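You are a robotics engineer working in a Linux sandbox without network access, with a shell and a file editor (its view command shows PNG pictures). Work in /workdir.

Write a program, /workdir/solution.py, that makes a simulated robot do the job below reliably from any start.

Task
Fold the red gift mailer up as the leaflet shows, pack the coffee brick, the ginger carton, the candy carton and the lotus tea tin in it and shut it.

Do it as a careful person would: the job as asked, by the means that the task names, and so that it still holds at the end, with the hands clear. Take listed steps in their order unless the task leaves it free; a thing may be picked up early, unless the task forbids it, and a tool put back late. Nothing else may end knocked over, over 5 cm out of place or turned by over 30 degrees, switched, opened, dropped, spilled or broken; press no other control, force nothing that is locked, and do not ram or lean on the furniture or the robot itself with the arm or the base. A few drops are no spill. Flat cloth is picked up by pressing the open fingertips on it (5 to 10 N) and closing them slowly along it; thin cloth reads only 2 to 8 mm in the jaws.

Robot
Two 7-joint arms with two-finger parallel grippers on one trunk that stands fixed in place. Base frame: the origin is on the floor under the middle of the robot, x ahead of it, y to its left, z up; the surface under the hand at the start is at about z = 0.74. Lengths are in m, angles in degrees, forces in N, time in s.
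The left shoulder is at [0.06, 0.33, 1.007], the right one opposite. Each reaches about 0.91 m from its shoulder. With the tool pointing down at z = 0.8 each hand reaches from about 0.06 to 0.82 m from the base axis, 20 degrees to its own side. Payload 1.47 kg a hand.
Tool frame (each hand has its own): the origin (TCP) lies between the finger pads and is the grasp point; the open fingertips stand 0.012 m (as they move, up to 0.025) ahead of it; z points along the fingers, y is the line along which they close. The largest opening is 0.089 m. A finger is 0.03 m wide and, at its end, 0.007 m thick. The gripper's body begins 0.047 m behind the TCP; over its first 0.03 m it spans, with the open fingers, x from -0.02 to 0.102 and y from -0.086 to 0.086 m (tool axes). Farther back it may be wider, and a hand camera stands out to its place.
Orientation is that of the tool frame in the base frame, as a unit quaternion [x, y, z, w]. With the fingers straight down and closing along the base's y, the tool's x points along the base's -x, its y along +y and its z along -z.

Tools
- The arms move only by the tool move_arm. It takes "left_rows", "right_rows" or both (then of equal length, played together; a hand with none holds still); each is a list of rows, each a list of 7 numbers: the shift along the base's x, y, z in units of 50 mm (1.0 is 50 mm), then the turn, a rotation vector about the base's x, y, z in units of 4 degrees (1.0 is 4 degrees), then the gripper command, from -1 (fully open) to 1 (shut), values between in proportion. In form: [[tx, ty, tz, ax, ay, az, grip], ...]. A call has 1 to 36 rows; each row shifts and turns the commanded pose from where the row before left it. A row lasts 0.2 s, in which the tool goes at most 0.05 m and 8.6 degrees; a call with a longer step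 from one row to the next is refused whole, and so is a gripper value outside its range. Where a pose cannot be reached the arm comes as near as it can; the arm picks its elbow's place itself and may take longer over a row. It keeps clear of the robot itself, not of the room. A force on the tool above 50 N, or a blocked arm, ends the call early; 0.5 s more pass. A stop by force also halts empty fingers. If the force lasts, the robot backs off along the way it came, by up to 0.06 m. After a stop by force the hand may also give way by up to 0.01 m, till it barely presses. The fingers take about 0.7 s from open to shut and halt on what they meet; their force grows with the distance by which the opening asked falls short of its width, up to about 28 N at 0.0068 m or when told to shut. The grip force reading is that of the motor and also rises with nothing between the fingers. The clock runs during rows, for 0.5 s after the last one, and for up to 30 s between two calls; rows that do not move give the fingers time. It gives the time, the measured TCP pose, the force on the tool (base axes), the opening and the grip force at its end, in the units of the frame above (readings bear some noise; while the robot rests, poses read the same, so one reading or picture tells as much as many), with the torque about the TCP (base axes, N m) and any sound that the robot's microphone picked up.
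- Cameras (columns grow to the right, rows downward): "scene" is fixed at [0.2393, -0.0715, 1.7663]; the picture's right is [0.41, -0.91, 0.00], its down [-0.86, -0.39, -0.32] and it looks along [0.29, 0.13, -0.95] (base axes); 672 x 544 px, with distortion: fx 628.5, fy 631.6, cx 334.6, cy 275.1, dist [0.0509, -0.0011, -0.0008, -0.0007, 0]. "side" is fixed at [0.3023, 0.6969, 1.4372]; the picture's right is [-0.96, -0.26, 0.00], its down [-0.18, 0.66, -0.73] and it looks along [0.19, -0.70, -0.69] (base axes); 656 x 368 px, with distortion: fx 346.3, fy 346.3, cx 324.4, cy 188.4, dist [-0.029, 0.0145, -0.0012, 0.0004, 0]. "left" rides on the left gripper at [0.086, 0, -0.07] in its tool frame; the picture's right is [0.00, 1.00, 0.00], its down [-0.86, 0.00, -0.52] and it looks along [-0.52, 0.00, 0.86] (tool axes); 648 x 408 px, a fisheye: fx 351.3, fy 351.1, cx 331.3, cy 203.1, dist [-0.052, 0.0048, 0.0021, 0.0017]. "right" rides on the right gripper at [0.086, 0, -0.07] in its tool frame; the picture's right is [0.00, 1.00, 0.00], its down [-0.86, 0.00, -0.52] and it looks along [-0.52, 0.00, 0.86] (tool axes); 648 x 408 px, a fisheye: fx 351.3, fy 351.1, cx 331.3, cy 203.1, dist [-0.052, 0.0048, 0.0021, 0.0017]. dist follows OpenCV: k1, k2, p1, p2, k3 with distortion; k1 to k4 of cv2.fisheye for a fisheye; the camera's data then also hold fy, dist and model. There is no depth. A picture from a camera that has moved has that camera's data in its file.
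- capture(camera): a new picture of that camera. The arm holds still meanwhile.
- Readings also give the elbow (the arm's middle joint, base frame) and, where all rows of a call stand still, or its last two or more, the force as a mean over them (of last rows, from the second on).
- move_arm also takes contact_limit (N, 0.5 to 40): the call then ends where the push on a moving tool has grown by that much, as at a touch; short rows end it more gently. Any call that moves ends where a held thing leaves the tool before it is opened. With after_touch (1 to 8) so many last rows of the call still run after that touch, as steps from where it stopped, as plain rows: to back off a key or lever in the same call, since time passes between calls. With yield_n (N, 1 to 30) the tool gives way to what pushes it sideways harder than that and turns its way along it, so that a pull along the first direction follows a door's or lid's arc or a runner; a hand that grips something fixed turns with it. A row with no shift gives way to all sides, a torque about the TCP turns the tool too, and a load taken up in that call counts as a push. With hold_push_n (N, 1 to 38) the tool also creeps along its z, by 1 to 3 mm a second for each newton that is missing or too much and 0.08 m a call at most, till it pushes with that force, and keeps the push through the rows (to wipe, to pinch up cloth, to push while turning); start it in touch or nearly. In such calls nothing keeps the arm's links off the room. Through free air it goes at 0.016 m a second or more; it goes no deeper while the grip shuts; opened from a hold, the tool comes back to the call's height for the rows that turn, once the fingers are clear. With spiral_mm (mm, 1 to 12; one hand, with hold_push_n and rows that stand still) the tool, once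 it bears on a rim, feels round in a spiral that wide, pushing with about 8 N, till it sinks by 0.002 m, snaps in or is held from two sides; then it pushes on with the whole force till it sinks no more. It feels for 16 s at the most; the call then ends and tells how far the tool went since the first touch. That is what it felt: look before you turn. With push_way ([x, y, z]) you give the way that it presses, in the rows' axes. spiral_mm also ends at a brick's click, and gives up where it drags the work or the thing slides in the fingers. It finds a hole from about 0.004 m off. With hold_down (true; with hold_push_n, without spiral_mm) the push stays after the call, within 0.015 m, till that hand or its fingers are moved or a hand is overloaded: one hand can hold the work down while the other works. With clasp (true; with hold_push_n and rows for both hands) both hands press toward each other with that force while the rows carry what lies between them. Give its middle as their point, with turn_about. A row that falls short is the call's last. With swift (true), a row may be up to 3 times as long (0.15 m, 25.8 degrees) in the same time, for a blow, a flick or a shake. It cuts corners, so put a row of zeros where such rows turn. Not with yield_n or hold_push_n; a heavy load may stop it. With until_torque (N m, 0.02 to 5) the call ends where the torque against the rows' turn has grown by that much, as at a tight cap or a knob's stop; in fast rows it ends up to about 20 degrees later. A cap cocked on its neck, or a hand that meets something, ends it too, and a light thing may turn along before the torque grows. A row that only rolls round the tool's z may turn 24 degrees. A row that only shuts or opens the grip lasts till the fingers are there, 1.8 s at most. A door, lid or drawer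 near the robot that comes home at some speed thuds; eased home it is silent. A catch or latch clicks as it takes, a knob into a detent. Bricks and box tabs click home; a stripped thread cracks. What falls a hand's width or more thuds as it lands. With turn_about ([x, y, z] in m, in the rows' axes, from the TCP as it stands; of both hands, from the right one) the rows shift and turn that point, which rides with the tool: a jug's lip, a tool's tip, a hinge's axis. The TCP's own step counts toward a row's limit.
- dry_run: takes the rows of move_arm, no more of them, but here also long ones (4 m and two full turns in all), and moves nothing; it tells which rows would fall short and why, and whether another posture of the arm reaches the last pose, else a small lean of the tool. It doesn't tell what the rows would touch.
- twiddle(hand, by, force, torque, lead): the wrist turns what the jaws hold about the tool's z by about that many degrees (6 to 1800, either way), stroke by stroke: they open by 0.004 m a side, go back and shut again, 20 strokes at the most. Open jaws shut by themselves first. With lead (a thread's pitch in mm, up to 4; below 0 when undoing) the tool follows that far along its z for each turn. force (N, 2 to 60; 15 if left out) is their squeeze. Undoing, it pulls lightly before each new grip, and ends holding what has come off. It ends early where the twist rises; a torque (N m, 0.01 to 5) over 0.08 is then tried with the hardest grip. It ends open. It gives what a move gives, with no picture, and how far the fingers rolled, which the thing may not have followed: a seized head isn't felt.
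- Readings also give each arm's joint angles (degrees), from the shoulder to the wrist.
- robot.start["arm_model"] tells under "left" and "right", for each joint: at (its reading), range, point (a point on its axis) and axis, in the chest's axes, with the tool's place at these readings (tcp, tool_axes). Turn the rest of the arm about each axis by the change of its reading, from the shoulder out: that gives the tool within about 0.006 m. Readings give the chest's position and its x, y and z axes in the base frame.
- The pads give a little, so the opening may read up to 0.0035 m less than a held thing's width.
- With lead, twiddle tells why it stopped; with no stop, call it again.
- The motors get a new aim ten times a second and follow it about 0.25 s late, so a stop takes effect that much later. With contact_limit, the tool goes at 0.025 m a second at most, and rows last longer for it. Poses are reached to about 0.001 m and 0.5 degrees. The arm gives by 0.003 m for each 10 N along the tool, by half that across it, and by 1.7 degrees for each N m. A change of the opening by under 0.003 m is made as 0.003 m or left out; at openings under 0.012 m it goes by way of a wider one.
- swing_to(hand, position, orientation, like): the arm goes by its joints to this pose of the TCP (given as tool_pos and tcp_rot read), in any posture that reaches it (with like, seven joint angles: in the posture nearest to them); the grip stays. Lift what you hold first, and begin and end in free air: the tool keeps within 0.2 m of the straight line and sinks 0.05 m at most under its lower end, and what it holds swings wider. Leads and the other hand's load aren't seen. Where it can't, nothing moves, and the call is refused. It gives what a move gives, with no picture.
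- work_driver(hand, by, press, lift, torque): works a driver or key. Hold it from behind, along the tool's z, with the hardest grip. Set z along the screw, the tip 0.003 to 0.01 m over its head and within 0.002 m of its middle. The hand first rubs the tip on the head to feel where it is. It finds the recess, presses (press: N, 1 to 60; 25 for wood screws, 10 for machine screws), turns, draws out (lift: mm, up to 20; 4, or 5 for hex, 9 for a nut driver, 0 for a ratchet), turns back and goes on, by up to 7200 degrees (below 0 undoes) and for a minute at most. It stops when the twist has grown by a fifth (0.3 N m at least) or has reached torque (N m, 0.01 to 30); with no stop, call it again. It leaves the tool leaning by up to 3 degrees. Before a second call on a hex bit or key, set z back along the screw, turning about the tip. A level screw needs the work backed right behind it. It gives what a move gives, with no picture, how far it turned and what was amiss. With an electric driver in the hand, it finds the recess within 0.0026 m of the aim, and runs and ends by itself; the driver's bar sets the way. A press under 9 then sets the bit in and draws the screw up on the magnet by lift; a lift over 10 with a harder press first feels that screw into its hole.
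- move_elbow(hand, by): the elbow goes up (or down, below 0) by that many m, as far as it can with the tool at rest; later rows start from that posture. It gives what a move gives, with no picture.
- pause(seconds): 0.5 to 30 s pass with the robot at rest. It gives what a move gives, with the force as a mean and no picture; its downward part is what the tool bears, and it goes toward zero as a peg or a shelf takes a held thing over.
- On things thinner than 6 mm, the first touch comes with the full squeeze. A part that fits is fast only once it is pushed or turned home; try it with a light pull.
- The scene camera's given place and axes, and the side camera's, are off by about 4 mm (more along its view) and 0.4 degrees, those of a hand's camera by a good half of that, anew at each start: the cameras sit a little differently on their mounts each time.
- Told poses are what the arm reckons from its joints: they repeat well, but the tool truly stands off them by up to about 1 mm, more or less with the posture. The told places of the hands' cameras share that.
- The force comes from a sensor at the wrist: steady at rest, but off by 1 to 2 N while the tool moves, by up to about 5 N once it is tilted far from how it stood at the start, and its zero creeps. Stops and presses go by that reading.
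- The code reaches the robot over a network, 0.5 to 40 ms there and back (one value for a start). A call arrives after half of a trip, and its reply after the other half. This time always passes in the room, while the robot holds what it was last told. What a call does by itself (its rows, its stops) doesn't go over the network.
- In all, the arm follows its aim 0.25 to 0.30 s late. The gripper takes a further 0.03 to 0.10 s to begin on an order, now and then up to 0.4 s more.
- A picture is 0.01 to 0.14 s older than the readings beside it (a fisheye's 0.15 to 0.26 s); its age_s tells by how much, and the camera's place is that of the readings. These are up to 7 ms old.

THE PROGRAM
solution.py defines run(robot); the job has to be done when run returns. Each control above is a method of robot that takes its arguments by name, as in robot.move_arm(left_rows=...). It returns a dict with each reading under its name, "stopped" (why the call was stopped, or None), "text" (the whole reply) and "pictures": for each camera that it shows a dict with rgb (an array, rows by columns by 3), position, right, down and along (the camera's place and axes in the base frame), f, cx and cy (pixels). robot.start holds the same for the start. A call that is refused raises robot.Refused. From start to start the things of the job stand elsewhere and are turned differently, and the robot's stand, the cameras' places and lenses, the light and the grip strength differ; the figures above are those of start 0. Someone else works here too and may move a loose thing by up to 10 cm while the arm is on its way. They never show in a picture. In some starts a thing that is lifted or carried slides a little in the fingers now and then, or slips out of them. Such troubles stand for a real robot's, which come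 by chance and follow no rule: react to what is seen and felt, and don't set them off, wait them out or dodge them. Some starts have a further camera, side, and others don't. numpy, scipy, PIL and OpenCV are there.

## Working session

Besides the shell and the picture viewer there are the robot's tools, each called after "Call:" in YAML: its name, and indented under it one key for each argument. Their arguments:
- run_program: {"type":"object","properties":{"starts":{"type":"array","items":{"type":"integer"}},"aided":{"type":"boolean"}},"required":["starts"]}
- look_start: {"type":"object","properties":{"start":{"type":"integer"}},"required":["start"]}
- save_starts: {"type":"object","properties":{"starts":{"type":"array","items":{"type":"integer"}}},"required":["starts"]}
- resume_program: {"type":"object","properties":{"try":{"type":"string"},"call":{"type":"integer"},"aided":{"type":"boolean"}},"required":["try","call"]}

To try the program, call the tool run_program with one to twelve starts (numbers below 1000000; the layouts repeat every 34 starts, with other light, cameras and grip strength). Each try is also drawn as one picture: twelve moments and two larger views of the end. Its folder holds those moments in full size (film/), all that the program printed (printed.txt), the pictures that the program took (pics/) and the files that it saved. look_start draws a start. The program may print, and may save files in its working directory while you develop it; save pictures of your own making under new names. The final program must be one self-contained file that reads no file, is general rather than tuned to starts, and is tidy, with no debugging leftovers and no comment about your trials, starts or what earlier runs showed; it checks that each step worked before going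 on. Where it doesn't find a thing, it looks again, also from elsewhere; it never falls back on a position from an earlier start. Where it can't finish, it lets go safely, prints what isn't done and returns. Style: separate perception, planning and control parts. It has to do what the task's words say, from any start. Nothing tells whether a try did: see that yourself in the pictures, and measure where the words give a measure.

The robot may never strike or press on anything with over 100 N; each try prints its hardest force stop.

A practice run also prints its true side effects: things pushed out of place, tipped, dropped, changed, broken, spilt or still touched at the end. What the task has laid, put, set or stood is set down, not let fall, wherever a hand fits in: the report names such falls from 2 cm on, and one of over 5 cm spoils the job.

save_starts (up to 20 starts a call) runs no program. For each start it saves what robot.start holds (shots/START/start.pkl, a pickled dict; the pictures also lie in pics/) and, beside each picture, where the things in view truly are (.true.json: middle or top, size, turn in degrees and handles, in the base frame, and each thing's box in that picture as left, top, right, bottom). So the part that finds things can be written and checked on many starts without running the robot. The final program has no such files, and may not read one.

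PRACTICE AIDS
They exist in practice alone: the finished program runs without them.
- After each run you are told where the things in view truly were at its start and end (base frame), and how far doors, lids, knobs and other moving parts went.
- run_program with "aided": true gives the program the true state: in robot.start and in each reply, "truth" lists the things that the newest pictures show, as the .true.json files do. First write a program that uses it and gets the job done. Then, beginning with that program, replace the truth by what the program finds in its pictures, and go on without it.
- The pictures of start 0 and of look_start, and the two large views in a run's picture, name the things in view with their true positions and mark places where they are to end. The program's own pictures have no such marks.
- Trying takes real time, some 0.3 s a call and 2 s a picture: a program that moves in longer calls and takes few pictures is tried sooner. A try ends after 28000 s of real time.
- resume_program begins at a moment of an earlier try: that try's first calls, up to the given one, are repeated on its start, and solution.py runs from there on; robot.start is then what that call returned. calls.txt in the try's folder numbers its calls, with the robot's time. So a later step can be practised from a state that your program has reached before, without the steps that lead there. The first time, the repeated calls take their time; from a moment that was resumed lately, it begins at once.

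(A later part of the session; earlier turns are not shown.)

```bash
cd /workdir && cat src/a_geometry.py src/c_control.py
```

```text
"""Fold the red gift mailer, pack the four goods in it and shut it.

Lengths are in mm and angles in degrees; poses are 4 x 4 matrices in the base frame.
"""
from contextlib import suppress
from functools import partial

import cv2
import numpy as np
from scipy import ndimage
from scipy.spatial.transform import Rotation

# ======================================================================================
# Geometry
# ======================================================================================

X, Y, Z = np.eye(3)
TABLE = 740.0
LEFT, RIGHT = -1, 1
SIDES = (LEFT, RIGHT)
NAME = {LEFT: "left", RIGHT: "right"}


class Trouble(Exception):
    """A step did not work."""


class Slipped(Trouble):
    """A thing left the fingers that carried it."""


class Stuck(Trouble):
    """A step went wrong in a way that starting it anew would not mend."""


def require(condition, complaint):
    if not condition:
        raise Trouble(complaint)


def sin(angle):
    return np.sin(np.radians(angle))


def cos(angle):
    return np.cos(np.radians(angle))


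def wrap(angle, period=360.0):
    return (angle + period / 2) % period - period / 2


def unit(vector):
    vector = np.asarray(vector, float)
    return vector / np.linalg.norm(vector)


def shift(x=0.0, y=0.0, z=0.0):
    pose = np.eye(4)
    pose[:3, 3] = x, y, z
    return pose


def turn(axis, angle, through=(0, 0, 0)):
    pose = np.eye(4)
    pose[:3, :3] = cv2.Rodrigues(unit(axis) * np.radians(angle))[0]
    pose[:3, 3] = through - pose[:3, :3] @ through
    return pose


def inverse(pose):
    return np.linalg.inv(pose)


def apply(pose, points):
    return np.asarray(points, float) @ pose[:3, :3].T + pose[:3, 3]


def on_table(x, y, yaw):
    return shift(x, y, TABLE) @ turn(Z, yaw)


def yaw_of(pose):
    return np.degrees(np.arctan2(pose[1, 0], pose[0, 0]))


def figures_of(place):
    return np.array([*place[:2, 3], yaw_of(place)])


def rotation_between(start, end):
    return np.degrees(Rotation.from_matrix(end[:3, :3] @ start[:3, :3].T).as_rotvec())


def blend(start, end, share):
    pose = np.eye(4)
    pose[:3, :3] = Rotation.from_rotvec(np.radians(rotation_between(start, end)) * share).as_matrix() @ start[:3, :3]
    pose[:3, 3] = start[:3, 3] + share * (end[:3, 3] - start[:3, 3])
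    return pose


def apart(first, second):
    """How far two poses are apart, a degree counting as 3 mm."""
    return np.linalg.norm(first[:3, 3] - second[:3, 3]) + 3 * np.linalg.norm(rotation_between(first, second))


def steps(start, end, size):
    """Evenly spaced values after start up to end, at most size apart."""
    return np.linspace(start, end, int(np.ceil(abs(end - start) / size)) + 1)[1:]


# The mailer's frame lies on the table under the middle of its floor, with y toward the lid.
CARD = 2.7
MID = CARD / 2
WALL_Y, WALL_HEIGHT = 60.5, 59.1
EAR_X, EAR_LENGTH = 100.0, 56.5
SIDE_X, STRIP, INNER_HEIGHT = 103.3, 6.8, 57.3
LID_Y, TUCK_Y, WING_X = 119.6, 237.2, 91.8
CHAIN_END = SIDE_X + WALL_HEIGHT + STRIP + INNER_HEIGHT


def _panels():
    """Each panel's parent, a point on its crease, the crease's axis and its flat outline."""
    def band(x0, x1, y0, y1):
        return [(x0, y0), (x1, y0), (x1, y1), (x0, y1)]

    ear = [(100, 64), (154, 64), (156.5, 66), (156.5, 101), (131, 114.5), (100, 117)]
    wing = [(91.8, 122), (103, 124), (118, 137), (132, 156), (142, 172), (142, 212), (91.8, 230)]
    tuck = [(87, TUCK_Y), (87, 269), (82, 283), (67, 289.5)]
    top = SIDE_X + WALL_HEIGHT
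    inner = [(top + STRIP, -57.5), (CHAIN_END, -54.5), (CHAIN_END, 54.5), (top + STRIP, 57.5)]
    panels = {
        "floor": (None, None, None, band(-SIDE_X, SIDE_X, -WALL_Y, WALL_Y)),
        "front": ("floor", (0, -WALL_Y), -X, band(-EAR_X, EAR_X, -119, -WALL_Y)),
        "back": ("floor", (0, WALL_Y), X, band(-EAR_X, EAR_X, WALL_Y, LID_Y)),
        "lid": ("back", (0, LID_Y), X, band(-WING_X, WING_X, LID_Y, TUCK_Y)),
        "tuck": ("lid", (0, TUCK_Y), X, tuck + [(-x, y) for x, y in tuck[::-1]]),
    }
    for side in SIDES:
        for name, parent, x, outline in (
                ("outer", "floor", SIDE_X, band(SIDE_X, top, -61.5, 61.5)),
                ("strip", ("outer", side), top, band(top, top + STRIP, -57.5, 57.5)),
                ("inner", ("strip", side), top + STRIP, inner),
                ("front ear", "front", EAR_X, [(x, -y) for x, y in ear]),
                ("back ear", "back", EAR_X, ear),
                ("wing", "lid", WING_X, wing)):
            panels[name, side] = (parent, (side * x, 0), -side * Y, [(side * u, v) for u, v in outline])
    return panels


PANELS = _panels()


def folded(panel, angles):
    """Where a panel of the flat blank goes when the creases stand at these angles."""
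    parent, point, axis, _ = PANELS[panel]
    if parent is None:
        return np.eye(4)
    return folded(parent, angles) @ turn(axis, angles.get(panel, 0.0), np.array([*point, MID]))


def tipped(box, height, angle):
    """The mailer lifted by its front crease, with the floor sloping up toward the back by an angle."""
    return raised(box, height) @ turn(X, angle, np.array([0, -WALL_Y, MID]))


GOODS = {
    "coffee brick": (78.0, 48.0, 26.0),
    "ginger carton": (70.0, 44.0, 24.0),
    "candy carton": (74.0, 40.0, 22.0),
    "lotus tea tin": (50.0, 50.0, 26.0),
}

FULL_GAP = 88.8


def finger_reach(gap):
    """How far the fingertips stand ahead of the TCP at this opening."""
    return np.sqrt(55.0 ** 2 - (gap / 2 - 9) ** 2) - 29.65


def tool(point, along, camera, gap=0.0, offset=(0.0, 0.0)):
    """The tool pose whose fingers run along a direction, with the hand's camera toward another.

    The given point is where the fingertips' middle goes, or the spot at an offset from it.
    """
    z = unit(along)
    x = unit(np.asarray(camera, float) - z * np.dot(camera, z))
    pose = shift(*point)
    pose[:3, :3] = np.stack([x, np.cross(z, x), z], axis=1)
    return pose @ shift(-offset[0], -offset[1], -finger_reach(gap))


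def leaning(toward_x=0.0, toward_y=0.0):
    """The fingers' direction for a hand whose body leans by these angles."""
    return -(turn(X, -toward_y) @ turn(Y, toward_x))[:3, 2]


def bearing(pose, side):
    """Where a hand's camera points: 0 toward the robot, 90 toward the other hand, 180 ahead."""
    return wrap(np.degrees(np.arctan2(side * pose[1, 0], -pose[0, 0])) - 135) + 135


def moved_to(pose, point):
    return shift(*np.subtract(point, pose[:3, 3])) @ pose


def backed(pose, distance):
    return pose @ shift(z=-distance)


def raised(pose, height):
    return shift(z=height) @ pose


# ======================================================================================
# Control
# ======================================================================================

# Joint angles from which an arm stays clear of its limits; the camera's bearing is added to the last one.
ELBOW_UP = (-10, 5, 10, 112, 0, 72, -180)
ELBOW_OUT = (-70, 60, 95, 125, -50, 70, -130)
ELBOW_WIDE = (-60, 88, 95, 115, -60, 80, -125)
ELBOW_LOW = (-81, 90, 116, 124, -48, 81, -132)


class Arms:
    """Moves the hands through tool poses and keeps track of what they were told."""

    def __init__(self, robot):
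        self.robot = robot
        self.reading, self.clicks = robot.start, 0
        self.aim = {side: self.pose(side) for side in SIDES}
        self.asked = {side: self.gap(side) if self.gap(side) > 11 else 0.0 for side in SIDES}

    def pose(self, side):
        pose = shift(*np.multiply(self.reading[NAME[side] + "_tool_pos"], 1000))
        pose[:3, :3] = Rotation.from_quat(self.reading[NAME[side] + "_tcp_rot"]).as_matrix()
        return pose

    def gap(self, side):
        return 1000 * self.reading[NAME[side] + "_grip_width"]

    def force(self, side):
        steady = self.reading.get(NAME[side] + "_mean force")
        return np.array(self.reading[NAME[side] + "_wrist_force"] if steady is None else steady)

    def _row(self, side, move=(0, 0, 0), spin=(0, 0, 0)):
        grip = np.clip(1 - 2 * self.asked[side] / FULL_GAP, -1, 1)
        return [*(float(v) / 50 for v in move), *(float(v) / 4 for v in spin), float(grip)]

    def _play(self, rows, **options):
        self.reading = self.robot.move_arm(**{NAME[side] + "_rows": rows[side] for side in rows}, **options)
        self.clicks += (self.reading.get("heard") or "").count("click")
        return self.reading["stopped"]

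    def _rows(self, paths, pace, spin_pace, settle):
        """Rows for all hands, and for each row the number of the waypoint that it leads to."""
        rows, leads = {side: [] for side in paths}, []
        for index in range(max(map(len, paths.values()))):
            legs, count = {}, 1
            for side, path in paths.items():
                goal = path[min(index, len(path) - 1)]
                goal, self.asked[side] = goal if isinstance(goal, tuple) else (goal, self.asked[side])
                legs[side] = goal[:3, 3] - self.aim[side][:3, 3], rotation_between(self.aim[side], goal)
                count = max(count, np.linalg.norm(legs[side][0]) / pace, np.linalg.norm(legs[side][1]) / spin_pace)
                self.aim[side] = goal
            count = int(np.ceil(count - 1e-6))
            leads += [index] * count
            for side, (move, spin) in legs.items():
                rows[side] += [self._row(side, move / count, spin / count)] * count
        for side in rows:
            rows[side] += [self._row(side)] * settle
        return rows, leads + leads[-1:] * settle

    def move(self, paths, pace=45.0, spin_pace=8.4, settle=0, carrying=False):
        """Play the hands' paths together; a waypoint is a pose or a (pose, opening) pair."""
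        for attempt in range(3):
            rows, leads = self._rows(paths, pace, spin_pace, settle)
            for first in range(0, len(leads), 36):
                stopped = self._play({side: rows[side][first:first + 36] for side in rows})
                if stopped:
                    break
            else:
                goals = {side: [self.aim[side]] for side in paths}
                try:
                    return self._check_arrival(paths, settle)
                except Trouble:
                    if attempt:
                        raise
                    paths = goals
                    continue
            self.aim.update({side: self.pose(side) for side in paths})
            if "left the tool" not in stopped:
                raise Trouble("a move was stopped: " + stopped)
            if carrying:
                raise Slipped(stopped)
            paths = {side: self._rest_of(side, path) for side, path in paths.items()}
        raise Trouble("a move was stopped again and again")

    def _rest_of(self, side, path):
        places = [(goal[0] if isinstance(goal, tuple) else goal)[:3, 3] for goal in path]
        return path[int(np.argmin(np.linalg.norm(places - self.aim[side][:3, 3], axis=1))):]

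    def _check_arrival(self, sides, settled=False):
        """Make sure that the hands got there; a free hand at rest also shows where its aim truly lies."""
        for side in sides:
            pose = self.pose(side)
            miss = np.linalg.norm(pose[:3, 3] - self.aim[side][:3, 3])
            twist = np.linalg.norm(rotation_between(pose, self.aim[side]))
            if miss > 4 + 0.8 * np.linalg.norm(self.force(side)) or twist > 4:
                self.aim[side] = pose
                raise Trouble(f"the {NAME[side]} hand fell short of a pose by {miss:.0f} mm and {twist:.0f} degrees")
            if settled and np.linalg.norm(self.force(side)) < 2.5:
                self.aim[side] = blend(self.aim[side], pose, 0.5)

    def go(self, side, *path, **options):
        self.move({side: list(path)}, **options)

    def feel(self, goals, newtons):
        """Go straight toward poses until a tool meets something; tells whether one did."""
        rows, leads = self._rows({side: [goal] for side, goal in goals.items()}, 4.0, 8.4, 0)
        for first in range(0, len(leads), 36):
            if self._play({side: rows[side][first:first + 36] for side in rows}, contact_limit=newtons):
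                self.aim.update({side: self.pose(side) for side in goals})
                return True
        return False

    def grip(self, gaps):
        """Open or shut the fingers where the hands stand."""
        self.asked.update(gaps)
        self._play({side: [self._row(side)] * 2 for side in gaps})

    def holds(self, side, thickness=CARD):
        return -2 < self.gap(side) - thickness < 2.5

    def pinch(self, sides, what, thickness=CARD):
        """Shut the fingers on a part of the mailer and make sure that they have it."""
        self.grip(dict.fromkeys(sides, 0))
        require(all(self.holds(side, thickness) for side in sides), f"the fingers missed {what}")

    def press(self, side, newtons, rows=8):
        """Bear down with the fingertips, and keep doing so while the other hand works."""
        self._play({side: [self._row(side)] * rows}, hold_push_n=newtons, push_way=[0.0, 0.0, -1.0], hold_down=True)
        self.aim[side] = self.pose(side)

    def lift_off(self, side):
        """End a press by rising clear of it."""
        self._play({side: [self._row(side, move=25 * Z)] * 2 + [self._row(side)]})
        self.aim[side] = self.pose(side)

    def swing(self, side, pose, posture=ELBOW_OUT):
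        """Go to a pose through free air, into the posture nearest to the given one."""
        joints = (*posture[:6], posture[6] + bearing(pose, side))
        try:
            self.reading = self.robot.swing_to(
                hand=NAME[side], position=(pose[:3, 3] / 1000).tolist(),
                orientation=Rotation.from_matrix(pose[:3, :3]).as_quat().tolist(), like=[float(a) for a in joints])
        except self.robot.Refused:
            return self.go(side, pose)
        self.aim[side] = pose
        self._check_arrival([side])

    def stand(self, poses, posture=ELBOW_OUT):
        """Bring the hands to rest in free air, each in a good posture."""
        self.move({side: [pose] for side, pose in poses.items()})
        for side, pose in poses.items():
            self.swing(side, pose, posture)

    def relax(self, side):
        """Take the strain out of an arm that bears on something."""
        self.go(side, shift(*(self.pose(side) - self.aim[side])[:3, 3]) @ self.aim[side], settle=1)

    def wait(self, seconds):
        self.reading = self.robot.pause(seconds=seconds)

    def withdraw(self):
        """Lower what the hands hold until it rests on something, let go and back away upward."""
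        self.wait(0.5)
        self.aim = {side: self.pose(side) for side in SIDES}
        holding = [side for side in SIDES if self.gap(side) > self.asked[side] + 1.5]
        if holding:
            drop = min(self.aim[side][2, 3] for side in holding) - TABLE - 25
            self.feel({side: raised(self.aim[side], -max(drop, 1)) for side in holding}, 4)
            self.grip({side: min(FULL_GAP, self.gap(side) + (6 if self.gap(side) > 30 else 20)) for side in holding})
        for side in SIDES:
            clear = backed(self.aim[side], 60)
            with suppress(Trouble):
                self.go(side, clear, raised(clear, max(0, TABLE + 280 - clear[2, 3])), pace=15)
```

```bash
cd /workdir && cat src/b_vision.py
```

```text
# ======================================================================================
# Perception
# ======================================================================================

CELL = 5.0
GRID = np.stack(np.meshgrid(np.arange(150, 1150, CELL), np.arange(-850, 850, CELL), [TABLE], indexing="ij"), -1)[:, :, 0]
WITHIN_REACH = np.hypot(GRID[..., 0] - 60, np.abs(GRID[..., 1]) - 330) < 830
LETTERING = cv2.getStructuringElement(cv2.MORPH_ELLIPSE, (9, 9))


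def ramp(values, low, high):
    return np.clip((values - low) / (high - low), 0, 1).astype(np.float32)


class View:
    """One picture, with its colours taken relative to the table's wood."""

    def __init__(self, camera, picture, fingers=()):
        self.camera, self.lens = camera, picture
        self.told = shift(*np.multiply(picture["position"], 1000))
        self.told[:3, :3] = np.array([picture["right"], picture["down"], picture["along"]]).T
        self.pose = self.told
        rgb = cv2.GaussianBlur(picture["rgb"].astype(np.float32), (0, 0), 0.9) + 4
        log = np.log(rgb)
        colour = np.dstack([log[..., 0] - log[..., 1], log[..., 2] - log[..., 1], log.mean(2)])
        wood = self._wood_colour(colour)
        warm, blue, light = np.moveaxis(colour - wood, 2, 0)
        unlike = np.hypot((warm + blue) / 0.09, (warm - blue + 0.25 * np.minimum(light, 0)) / 0.2)
        self.wood = cv2.morphologyEx(ramp(unlike, 1.5, 0.8) * ramp(light, -1.1, -0.7), cv2.MORPH_OPEN, LETTERING)
        self.red = ramp(warm, 0.3, 0.5) * ramp(warm + blue, 0.45, 0.65)
        self.redness = np.maximum(rgb[..., 0] - rgb[..., 1] * np.exp(wood[0]), 0).astype(np.float32)
        self.clear = np.ones_like(self.wood)
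        for corners in fingers:
            cv2.fillConvexPoly(self.clear, cv2.convexHull(np.round(self.pixels(corners)).astype(np.int32)), 0)
        black = ramp(light, -1.0, -1.3) * ramp(warm, 0.08, -0.02) * ramp(blue, 0.05, 0.15)
        self.like = {
            "coffee brick": ramp(warm, -0.2, -0.1) * ramp(warm + blue, -0.25, -0.1) * ramp(light, 0.1, -0.2)
            * (1 - self.wood) * (1 - self.red) * (1 - black) * self.clear,
            "ginger carton": ramp(warm + blue, -0.15, -0.3) * ramp(warm, -0.25, -0.15),
            "candy carton": ramp(blue, 0.1, 0.18) * ramp(warm, -0.05, -0.12) * ramp(warm, -0.38, -0.28) * ramp(light, -0.3, 0.1),
            "lotus tea tin": ramp(warm, -0.27, -0.38) * ramp(light, -1.8, -1.4),
        }

    def _wood_colour(self, colour):
        pixels = self.pixels(GRID[40:120, 60:-60].reshape(-1, 3))
        samples = np.stack([read(colour[..., channel], pixels) for channel in range(3)], 1)
        middle = np.array([0.18, -0.3, 4.9])
        for reach in (0.18, 0.1, 0.06):
            near = samples[(np.abs(samples - middle) < (reach, reach, 0.9)).all(1)]
            middle = np.median(near, 0) if len(near) > 40 else middle
        return middle

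    def pixels(self, points, pose=None):
        local = apply(inverse(self.pose if pose is None else pose), points)
        k = self.lens["dist"]
        if self.lens["model"] == "fisheye":
            radius = np.maximum(np.hypot(local[..., 0], local[..., 1]), 1e-9)
            angle = np.arctan2(radius, local[..., 2])
            scale = angle * np.polyval([k[3], k[2], k[1], k[0], 1], np.minimum(angle, 1.5) ** 2) / radius
            u, v = local[..., 0] * scale, local[..., 1] * scale
        else:
            a, b = local[..., 0] / local[..., 2], local[..., 1] / local[..., 2]
            square = a * a + b * b
            scale = np.polyval([k[4], k[1], k[0], 1], square)
            u = a * scale + 2 * k[2] * a * b + k[3] * (square + 2 * a * a)
            v = b * scale + k[2] * (square + 2 * b * b) + 2 * k[3] * a * b
        return np.stack([self.lens["f"] * u + self.lens["cx"], self.lens["fy"] * v + self.lens["cy"]], -1)

    def at(self, layer, points):
        return read(layer, self.pixels(points))


def read(layer, pixels):
    """A layer's values at these pixels; 0 outside the picture."""
    return ndimage.map_coordinates(layer, [pixels[..., 1], pixels[..., 0]], order=1, mode="constant")


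def dotted(corners, spacing):
    """Points along a closed polygon, and the side's direction at each."""
    points, tangents = [], []
    for start, end in zip(corners, np.roll(corners, -1, 0)):
        count = max(1, round(np.linalg.norm(end - start) / spacing))
        points += [start + (end - start) * (index + 0.5) / count for index in range(count)]
        tangents += [unit(end - start)] * count
    return np.array(points), np.array(tangents)


class Face:
    """A flat face of a thing, as points along its rim and across it, in the frame of the part that bears it."""

    def __init__(self, part, corners, normal):
        corners = np.array(corners, float)
        self.part, self.normal = part, np.array(normal, float)
        self.rim, tangents = dotted(corners, 6.0)
        self.outward = np.cross(tangents, self.normal)
        self.outward *= np.sign(np.sum(self.outward * (self.rim - corners.mean(0))))
        self.border = np.concatenate([np.linspace(a, b, 6, endpoint=False) for a, b in zip(corners, np.roll(corners, -1, 0))])
        spokes = dotted(corners, 25.0)[0] - corners.mean(0)
        self.spots = corners.mean(0) + np.concatenate([0.85 * spokes, 0.45 * spokes[::2]])


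MAILER_FACES = [Face(panel, [(x, y, z) for x, y in outline], way * Z)
                for panel, (*_, outline) in PANELS.items() for z, way in ((0, -1), (CARD, 1))]


def faces_of(name):
    length, width, height = GOODS[name]
    if name == "lotus tea tin":
        plan = [(length / 2 * cos(a), length / 2 * sin(a)) for a in range(0, 360, 15)]
    else:
        plan = [(x * length / 2, y * width / 2) for x, y in ((1, 1), (-1, 1), (-1, -1), (1, -1))]
    sides = [Face(name, [(*a, 0), (*b, 0), (*b, height), (*a, height)], unit((b[1] - a[1], a[0] - b[0], 0)))
             for a, b in zip(plan, plan[1:] + plan[:1])]
    return sides + [Face(name, [(x, y, height) for x, y in plan], Z)]


GOODS_FACES = {name: faces_of(name) for name in GOODS}


def mailer_parts(box, angles):
    parts = {}
    for panel, (parent, point, axis, _) in PANELS.items():
        angle = angles.get(panel, 0.0)
        base = parts.get(parent, box)
        parts[panel] = base @ turn(axis, angle, np.array([*point, MID])) if angle else base
    return parts


def outline_in(view, faces, parts):
    """The rim points that lie on a thing's outline in a picture: their parts, places, pixels and outward directions."""
    facing = [face for face in faces
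              if apply(inverse(parts[face.part]), view.pose[:3, 3]) @ face.normal > face.rim[0] @ face.normal]
    covered = np.zeros(view.wood.shape, np.uint8)
    for face in facing:
        cv2.fillPoly(covered, [np.round(8 * view.pixels(apply(parts[face.part], face.border))).astype(np.int32)], 1, shift=3)
    names = [face.part for face in facing for _ in face.rim]
    local = np.concatenate([face.rim for face in facing])
    pixels, beyond, ahead = (
        view.pixels(np.concatenate([apply(parts[face.part], face.rim + nudge(face)) for face in facing]))
        for nudge in (lambda face: 0, lambda face: face.outward, lambda face: np.cross(face.normal, face.outward)))
    normals = (ahead - pixels)[:, ::-1] * (1, -1)
    normals *= np.sign(np.sum(normals * (beyond - pixels), 1, keepdims=True)) / (np.linalg.norm(normals, axis=1, keepdims=True) + 1e-9)
    sideways = normals[:, ::-1] * (1, -1)
    keep = read(covered.astype(np.float32), pixels - 3 * normals) > 0.5
    for out, along in ((2, 0), (7, 0), (4, 3), (4, -3)):
        keep &= read(covered.astype(np.float32), pixels + out * normals + along * sideways) < 0.5
    return [name for name, kept in zip(names, keep) if kept], local[keep], pixels[keep], normals[keep]


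def edge_offsets(level, inside, outside, pixels, normals, reach):
    """How far along each normal a thing truly ends against its ground; NaN where that isn't seen."""
    offsets = np.arange(-reach - 8, reach + 8.5, 0.5)
    lines = pixels[:, None] + offsets[:, None] * normals[:, None]
    profile = read(level, lines)
    fall = -ndimage.gaussian_filter1d(profile, 1.5, axis=1, order=1)
    within, without = np.roll(read(inside, lines), 6, 1), np.roll(read(outside, lines), -12, 1)
    crest = fall == ndimage.maximum_filter1d(fall, 3, axis=1)
    merit = fall * crest * (within > 0.5) * (without > 0.5) * (np.abs(offsets) <= reach) / (1 + (offsets / reach) ** 2)
    best, rows = merit.argmax(1).clip(1, len(offsets) - 2), np.arange(len(pixels))
    before, peak, after = (fall[rows, best + step] for step in (-1, 0, 1))
    found = (merit[rows, best] > 0) & (peak > 0.05 * profile[rows, (best - 6).clip(0)])
    return np.where(found, offsets[best] + 0.25 * (after - before) / np.maximum(2 * peak - before - after, 1e-9), np.nan)


def mounted(view, error):
    """A camera's pose when it sits off its told place by a shift and a turn."""
    pose = shift(*error[:3])
    pose[:3, :3] = cv2.Rodrigues(np.radians(error[3:]))[0]
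    return view.told @ pose


class Fit:
    """Adjusts the figures that place a thing until its outline lies on the edges in the pictures.

    With mounts, the cameras' errors are found along with them.
    """

    def __init__(self, views, faces, layers, place, guess, spread, reaches=(14, 8, 4, 3), mounts=None):
        self.views, self.place, self.count = views, place, len(guess)
        self.cameras = list(mounts or ())
        prior = np.concatenate([guess] + [np.zeros(6) for _ in self.cameras])
        spread = np.concatenate([spread] + [MOUNT_SPREAD[camera] for camera in self.cameras])
        figures = np.concatenate([guess] + [mounts[camera] for camera in self.cameras])
        for reach in reaches:
            self._match(figures, faces, layers, reach)
            figures = self._solve(figures, prior, spread, max(0.7, reach / 5))
        misses = np.abs(self._misses(figures))
        self.values, self.mounts = figures[:self.count], self._mounts(figures)
        self.support = int(np.sum(misses < 1.5))
        self.share = self.support / max(1, len(misses))

    def _mounts(self, figures):
        return dict(zip(self.cameras, figures[self.count:].reshape(-1, 6)))

    def _match(self, figures, faces, layers, reach):
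        parts, mounts, self.matches = self.place(figures[:self.count]), self._mounts(figures), []
        for view in self.views:
            if mounts:
                view.pose = mounted(view, mounts[view.camera])
            names, local, pixels, normals = outline_in(view, faces, parts)
            offsets = edge_offsets(*layers(view), pixels, normals, reach)
            seen = np.isfinite(offsets)
            index = np.array([list(parts).index(name) for name in names], int)
            self.matches.append((view, index[seen], local[seen], (pixels + offsets[:, None] * normals)[seen], normals[seen]))

    def _misses(self, figures):
        poses, mounts, misses = np.array(list(self.place(figures[:self.count]).values())), self._mounts(figures), []
        for view, index, local, targets, normals in self.matches:
            points = np.einsum("nij,nj->ni", poses[index, :3, :3], local) + poses[index, :3, 3]
            pixels = view.pixels(points, mounted(view, mounts[view.camera]) if mounts else None)
            misses.append(np.sum((pixels - targets) * normals, 1))
        return np.concatenate(misses)

    def _solve(self, figures, prior, spread, scale):
        misses = self._misses(figures)
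        slopes = np.stack([(self._misses(figures + 0.01 * step) - misses) / 0.01 for step in np.eye(len(figures))], 1)
        change = np.zeros(len(figures))
        for loosening in (4, 3, 2, 1, 1, 1):
            weights = EDGE_WEIGHT / (1 + ((misses + slopes @ change) / (scale * loosening)) ** 2) ** 2
            stiffness = slopes.T @ (slopes * weights[:, None]) + np.diag(spread ** -2.0)
            change = -np.linalg.solve(stiffness, slopes.T @ (weights * misses) + (figures - prior) / spread ** 2)
        self.doubt = np.sqrt(np.diag(np.linalg.inv(stiffness)))
        return figures + change


EDGE_WEIGHT = 0.25
MOUNT_SPREAD = {"left": [2.5] * 3 + [0.25] * 3, "right": [2.5] * 3 + [0.25] * 3, "scene": [4, 4, 8] + [0.4] * 3}


def red_on_wood(view):
    return view.redness, view.red, view.wood


def goods_on_wood(view):
    return 1 - view.wood, (1 - view.wood) * (1 - view.red) * view.clear, view.wood


def goods_on_red(view):
    return 1 - view.red, (1 - view.red) * view.clear, view.red


def cover(views, layer, points):
    """How well points lie on what a layer marks rather than on bare table, summed over the last axis but one."""
    return sum(view.at(layer(view) - view.wood, points).sum(-1) for view in views)


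def best_place(views, layer, spots, places):
    """Of the places (x, y, yaw) on the table, the one at which a thing's spots are best covered."""
    places = np.asarray(places, float)
    c, s = cos(places[:, 2:]), sin(places[:, 2:])
    points = np.stack([places[:, :1] + c * spots[:, 0] - s * spots[:, 1], places[:, 1:2] + s * spots[:, 0] + c * spots[:, 1],
                       np.broadcast_to(TABLE + spots[:, 2], (len(places), len(spots)))], -1)
    return places[np.argmax(cover(views, layer, points))]


def around(place, reach, step, swing, swing_step):
    shifts, turns = np.arange(-reach, reach + 1e-6, step), np.arange(-swing, swing + 1e-6, swing_step)
    return np.stack(np.meshgrid(shifts, shifts, turns), -1).reshape(-1, 3) + place


def mailer_spots(angles):
    parts = mailer_parts(np.eye(4), angles)
    return np.concatenate([apply(parts[face.part], face.spots) for face in MAILER_FACES[1::2]])


def search_blank(views):
    """Roughly where the flat blank lies, wherever that is."""
    votes = sum(view.at(view.red - view.wood, GRID) for view in views)
    middle = GRID[np.unravel_index(np.argmax(ndimage.gaussian_filter(np.clip(votes, -1, 1), 70 / CELL)), votes.shape)]
    places = [around((*(middle + apply(turn(Z, yaw), (0, -50, 0)))[:2], yaw), 40, 20, 0, 1) for yaw in range(-180, 180, 8)]
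    spots = mailer_spots({})[::2]
    place = best_place(views, lambda view: view.red, spots, np.concatenate(places))
    return best_place(views, lambda view: view.red, spots, around(place, 16, 4, 6, 2))


def finger_hulls(pose, gap):
    """Corner points of boxes round a hand's fingers and their linkage."""
    tip = finger_reach(gap)
    boxes = [((gap / 2 - 1.5, gap / 2 + 14), (tip - 45, tip + 2)), ((5, gap / 2 + 34), (-45, tip - 36))]
    return [apply(pose, [(x, side * y, z) for x in (-17, 17) for y in ys for z in np.linspace(*zs, 4)])
            for side in SIDES for ys, zs in boxes]


def cells_of(points):
    return (np.asarray(points)[..., :2] - GRID[0, 0, :2]) / CELL


def largest(mask):
    labels, count = ndimage.label(mask)
    return labels == 1 + np.argmax(np.bincount(labels.ravel(), minlength=2)[1:]) if count else mask


class Table:
    """The table top and the leaflet that stands on it, as distances from their borders."""

    def __init__(self, views, box):
        bare = np.sum([view.at(view.wood, GRID) for view in views], 0) > 0.7
        under = np.zeros(bare.shape, np.uint8)
        for face in MAILER_FACES:
            cv2.fillPoly(under, [np.round(cells_of(apply(box, face.border))[:, ::-1]).astype(np.int32)], 1)
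        under = ndimage.binary_dilation(under, iterations=3)
        bare = ndimage.binary_opening(bare, iterations=2)
        bare &= largest(bare | under)
        top = np.zeros(bare.shape, np.uint8)
        cv2.fillConvexPoly(top, cv2.convexHull(np.argwhere(bare)[:, ::-1].astype(np.int32)), 1)
        self.inland = ndimage.distance_transform_edt(np.pad(top, 1))[1:-1, 1:-1] * CELL
        self.leaflet = largest(ndimage.binary_opening((self.inland > 10) & ~bare & ~under, iterations=3))
        self.room = ndimage.distance_transform_edt(~self.leaflet) * CELL

    def from_edge(self, points):
        return read(self.inland, cells_of(points)[..., ::-1])

    def from_leaflet(self, points):
        return read(self.room, cells_of(points)[..., ::-1])


def search_goods(views, name, allowed):
    """Rough places among the allowed cells where one of the goods may lie, the likeliest first."""
    def layer(view):
        return view.like[name] + 0.5 * (1 - view.wood) * view.clear

    votes = sum(view.at(view.like[name] - view.wood, GRID + 0.7 * GOODS[name][2] * Z) for view in views)
    votes = ndimage.gaussian_filter(votes * allowed, 12 / CELL) * allowed
    spots = np.concatenate([face.spots for face in GOODS_FACES[name]])
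    for _ in range(4):
        if votes.max() < 0.05:
            return
        middle = GRID[np.unravel_index(np.argmax(votes), votes.shape)]
        votes[np.linalg.norm(GRID - middle, axis=2) < 50] = 0
        yield best_place(views, layer, spots, around((*middle[:2], 0), 30, 3, 0 if name == "lotus tea tin" else 84, 12))


def search_heap(view, name, near, table):
    """Where a patch of a thing's colour shows near a place, with its long way as x; None if there is none."""
    offsets = np.arange(-140, 141, 2.0)
    points = np.stack(np.meshgrid(offsets, offsets, [35]), -1)[:, :, 0] + (*near[:2, 3], TABLE)
    seen = (view.at(view.like[name], points) > 0.5) & (table.from_leaflet(points) > 10) & (table.from_edge(points) > 0)
    patch = points[largest(ndimage.binary_opening(ndimage.binary_closing(seen, iterations=3), iterations=3))]
    log("   heap", name, len(patch), patch.mean(0) if len(patch) else None, LAST.get(name))
    if len(patch) < 150:
        return None
    x, y = np.linalg.eigh(np.cov(patch[:, :2].T))[1][:, 1]
    return on_table(*patch.mean(0)[:2], np.degrees(np.arctan2(y, x)))


def fit_goods(views, name, guess, layers):
    """The place near a guess at which the outline of one of the goods fits; None if there is none."""
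    fit = Fit(views, GOODS_FACES[name], layers, lambda figures: {name: on_table(*figures)},
              guess, [10, 10, 0.1 if name == "lotus tea tin" else 20], (8, 5, 3))
    report(name, on_table(*fit.values), fit, likeness(views, name, on_table(*fit.values)))
    return on_table(*fit.values) if fit.support >= 12 and fit.share > 0.5 and fit.doubt[:2].max() < 2.5 else None


def likeness(views, name, place):
    """How much of the top of one of the goods shows its colour, if it lies at this place."""
    return max(view.at(view.like[name], apply(place, GOODS_FACES[name][-1].spots)).mean() for view in views)


def slide_in_hand(views, name, pose, held):
    """How far a held thing lies along the tool's x from where it was meant to; held is its pose in the tool's frame."""
    fit = Fit(views, GOODS_FACES[name], goods_on_wood, lambda figures: {name: pose @ shift(*figures[:3]) @ turn(Y, figures[3]) @ held},
              np.zeros(4), [5, 1.5, 1.5, 4], (24, 12, 6, 3))
    log("   slide", fit.values, fit.support, fit.share)
    return fit.values[0] if fit.support >= 8 and fit.share > 0.5 else 0.0


def silhouette_match(views, faces, parts):
    """How much red, less bare table, the faces cover in the pictures."""
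    points = np.concatenate([apply(parts[face.part], face.border) for face in faces])
    cuts = np.cumsum([len(face.border) for face in faces])[:-1]
    total = 0.0
    for view in views:
        evidence = (view.red - view.wood)[::3, ::3]
        covered = np.zeros(evidence.shape, np.uint8)
        for polygon in np.split(np.round(view.pixels(points) * 8 / 3).astype(np.int32), cuts):
            cv2.fillPoly(covered, [polygon], 1, shift=3)
        total += np.sum(evidence * covered)
    return total


def climb(views, place, guess, spread):
    """The figures, sought one at a time around a guess, with which the mailer's silhouette fits best."""
    def merit(figures):
        return silhouette_match(views, MAILER_FACES[1::2], place(figures)) - 3 * np.sum(((figures - guess) / spread) ** 2)

    figures = np.array(guess, float)
    for size in (0.7, 0.35, 0.2):
        for step in np.diag(spread) * size:
            figures = max((figures + count * step for count in range(-3, 4)), key=merit)
    return figures


class Mailer:
    """Where the mailer stands and how its creases are bent."""

    def __init__(self, box, angles=()):
        self.box, self.angles = box, dict(angles)

    def parts(self):
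        return mailer_parts(self.box, self.angles)

    def contains(self, points):
        return (np.abs(apply(inverse(self.box), points)[..., :2]) < (SIDE_X, WALL_Y)).all(-1)

    def clearance(self, points):
        """How far the nearest of the points is from the walls and the open lid, once these stand."""
        if not self.angles:
            return np.inf
        x, y, z = apply(inverse(self.box), points).T
        walls = np.maximum(np.abs(np.maximum(np.abs(x) - EAR_X, np.abs(y) - WALL_Y)) - 2, z - WALL_HEIGHT - CARD)
        x, y, z = apply(inverse(self.parts()["lid"]), points).T
        lid = np.max([np.abs(x) - 145, LID_Y - y, y - 290, np.abs(z) - 3], 0)
        return min(walls.min(), lid.min())


def likeliest(views, mailer, panel, angles):
    """The one of a crease's angles with which the mailer's silhouette fits best; of equals, the first."""
    merits = [silhouette_match(views, MAILER_FACES[1::2], mailer_parts(mailer.box, {**mailer.angles, panel: angle}))
              for angle in angles]
    log("   likeliest", panel, angles, np.array(merits) - merits[0])
    return next(angle for angle, merit in zip(angles, merits) if merit > max(merits) - 12)


def fit_mailer(views, mailer, loose, mounts=None):
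    """The mailer as the pictures show it; loose tells by how much which creases may be off."""
    def state(figures):
        return Mailer(on_table(*figures[:3]), {**mailer.angles, **dict(zip(loose, figures[3:]))})

    def place(figures):
        return state(figures).parts()

    guess = np.array([*figures_of(mailer.box), *(mailer.angles.get(panel, 0.0) for panel in loose)])
    spread = np.array([12.0, 12.0, 4.0, *loose.values()])
    fit = Fit(views, MAILER_FACES, red_on_wood, place, climb(views, place, guess, spread), spread, mounts=mounts)
    return state(fit.values), fit


class Eyes:
    """Takes pictures, and keeps what is known of the cameras, the table and the things on it."""

    def __init__(self, robot, arms):
        self.robot, self.arms = robot, arms
        self.mounts = {camera: np.zeros(6) for camera in MOUNT_SPREAD}
        self.mailer, self.table, self.goods = None, None, {}

    def look(self, *sides, scene=False):
        views = [View(NAME[side], self._picture(NAME[side]), finger_hulls(self.arms.pose(side), self.arms.gap(side)))
                 for side in sides] + ([View("scene", self._picture("scene"))] if scene else [])
        for view in views:
            view.pose = mounted(view, self.mounts[view.camera])
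        return views

    def _picture(self, camera):
        return self.robot.capture(camera=camera)["pictures"][camera]

    def read_table(self, views):
        """Find the flat blank, the table, the leaflet and the goods; the blank also tells the cameras' errors."""
        mailer, fit = fit_mailer(views, Mailer(on_table(*search_blank(views))), {}, self.mounts)
        report("blank", mailer, fit)
        if fit.support < 400:
            raise Trouble("the blank was not found")
        self.mailer, self.mounts = mailer, fit.mounts
        close = [view for view in views if view.camera != "scene"]
        self.table = self.table or Table(close, mailer.box)
        for name in GOODS:
            self.find_goods(name, close)

    def find_mailer(self, views, loose=(), expected=None):
        """Bring the mailer's state up to date, looking farther around if it isn't where it was."""
        mailer = Mailer(self.mailer.box, {**self.mailer.angles, **(expected or {})})
        spots = mailer_spots(mailer.angles)[::2]
        for reach in (0, 120):
            place = best_place(views, lambda view: view.red, spots, around(figures_of(mailer.box), reach, 15, reach / 3, 8))
            found, fit = fit_mailer(views, Mailer(on_table(*place), mailer.angles), dict(loose))
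            report("mailer", found, fit, loose)
            if fit.support > 60 and fit.share > 0.6:
                self.mailer = found
                return found
        raise Trouble("the mailer was not found")

    def find_slope(self, views, box, height, held):
        """How steeply the blank hangs from its front wall."""
        def place(figures):
            slope, back, x, y, z, yaw, roll = figures
            floor = tipped(box @ shift(x, y, z) @ turn(Z, yaw) @ turn(Y, roll), height, slope)
            return mailer_parts(floor, {"front": held + slope, "back": back})

        guess, spread = np.array([-15.0, 0, 0, 0, 0, 0, 0]), np.array([8.0, 1, 2, 2, 2, 1, 1])
        fit = Fit(views, MAILER_FACES, red_on_wood, place, climb(views, place, guess, spread), spread)
        log("   see slope", fit.values, fit.support, fit.share, LAST.get("red gift mailer", {}).get("tilt"))
        return fit.values[0]

    def _fit_goods(self, name, views, guess):
        inside = self.mailer.contains((*guess[:2], TABLE))
        return fit_goods(views, name, guess, goods_on_red if inside else goods_on_wood)

    def confirm_goods(self, name, views):
        """Refine the place of one of the goods; tells whether it still lies there."""
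        place = self._fit_goods(name, views, figures_of(self.goods[name]))
        if place is None or apart(place, self.goods[name]) > 14:
            return False
        self.goods[name] = place
        return True

    def find_goods(self, name, views, near=None):
        """Bring the place of one of the goods up to date; tells whether it was seen."""
        allowed = WITHIN_REACH & (self.table.inland > 10) & (self.table.room > 10)
        if near is not None:
            allowed &= np.linalg.norm(GRID - near[:3, 3], axis=2) < 150
        for other, place in self.goods.items():
            allowed &= (np.linalg.norm(GRID - place[:3, 3], axis=2) > 35) | (other == name)
        for guess in search_goods(views, name, allowed):
            place = self._fit_goods(name, views, guess)
            if place is not None and likeness(views, name, place) > 0.4:
                self.goods[name] = place
                return True
        return False

    def sees_packed(self, name, views):
        """Whether one of the goods hides the mailer's floor where it is taken to be."""
        spots = apply(self.goods[name], GOODS_FACES[name][-1].spots)
        log("   packed", name, "red %.2f like %.2f" % (views[0].at(views[0].red, spots).mean(), likeness(views, name, self.goods[name])))
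        return min(view.at(view.red, spots).mean() for view in views) < 0.2 and likeness(views, name, self.goods[name]) > 0.15

    def sees_inside(self, name, views):
        """Whether one of the goods shows anywhere in the mailer."""
        points = GRID[self.mailer.contains(GRID)] + 35 * Z
        log("   inside", name, max(view.at(view.like[name], points).sum() for view in views) * CELL ** 2)
        return max(view.at(view.like[name], points).sum() for view in views) * CELL ** 2 > 0.45 * np.prod(GOODS[name][:2])
```

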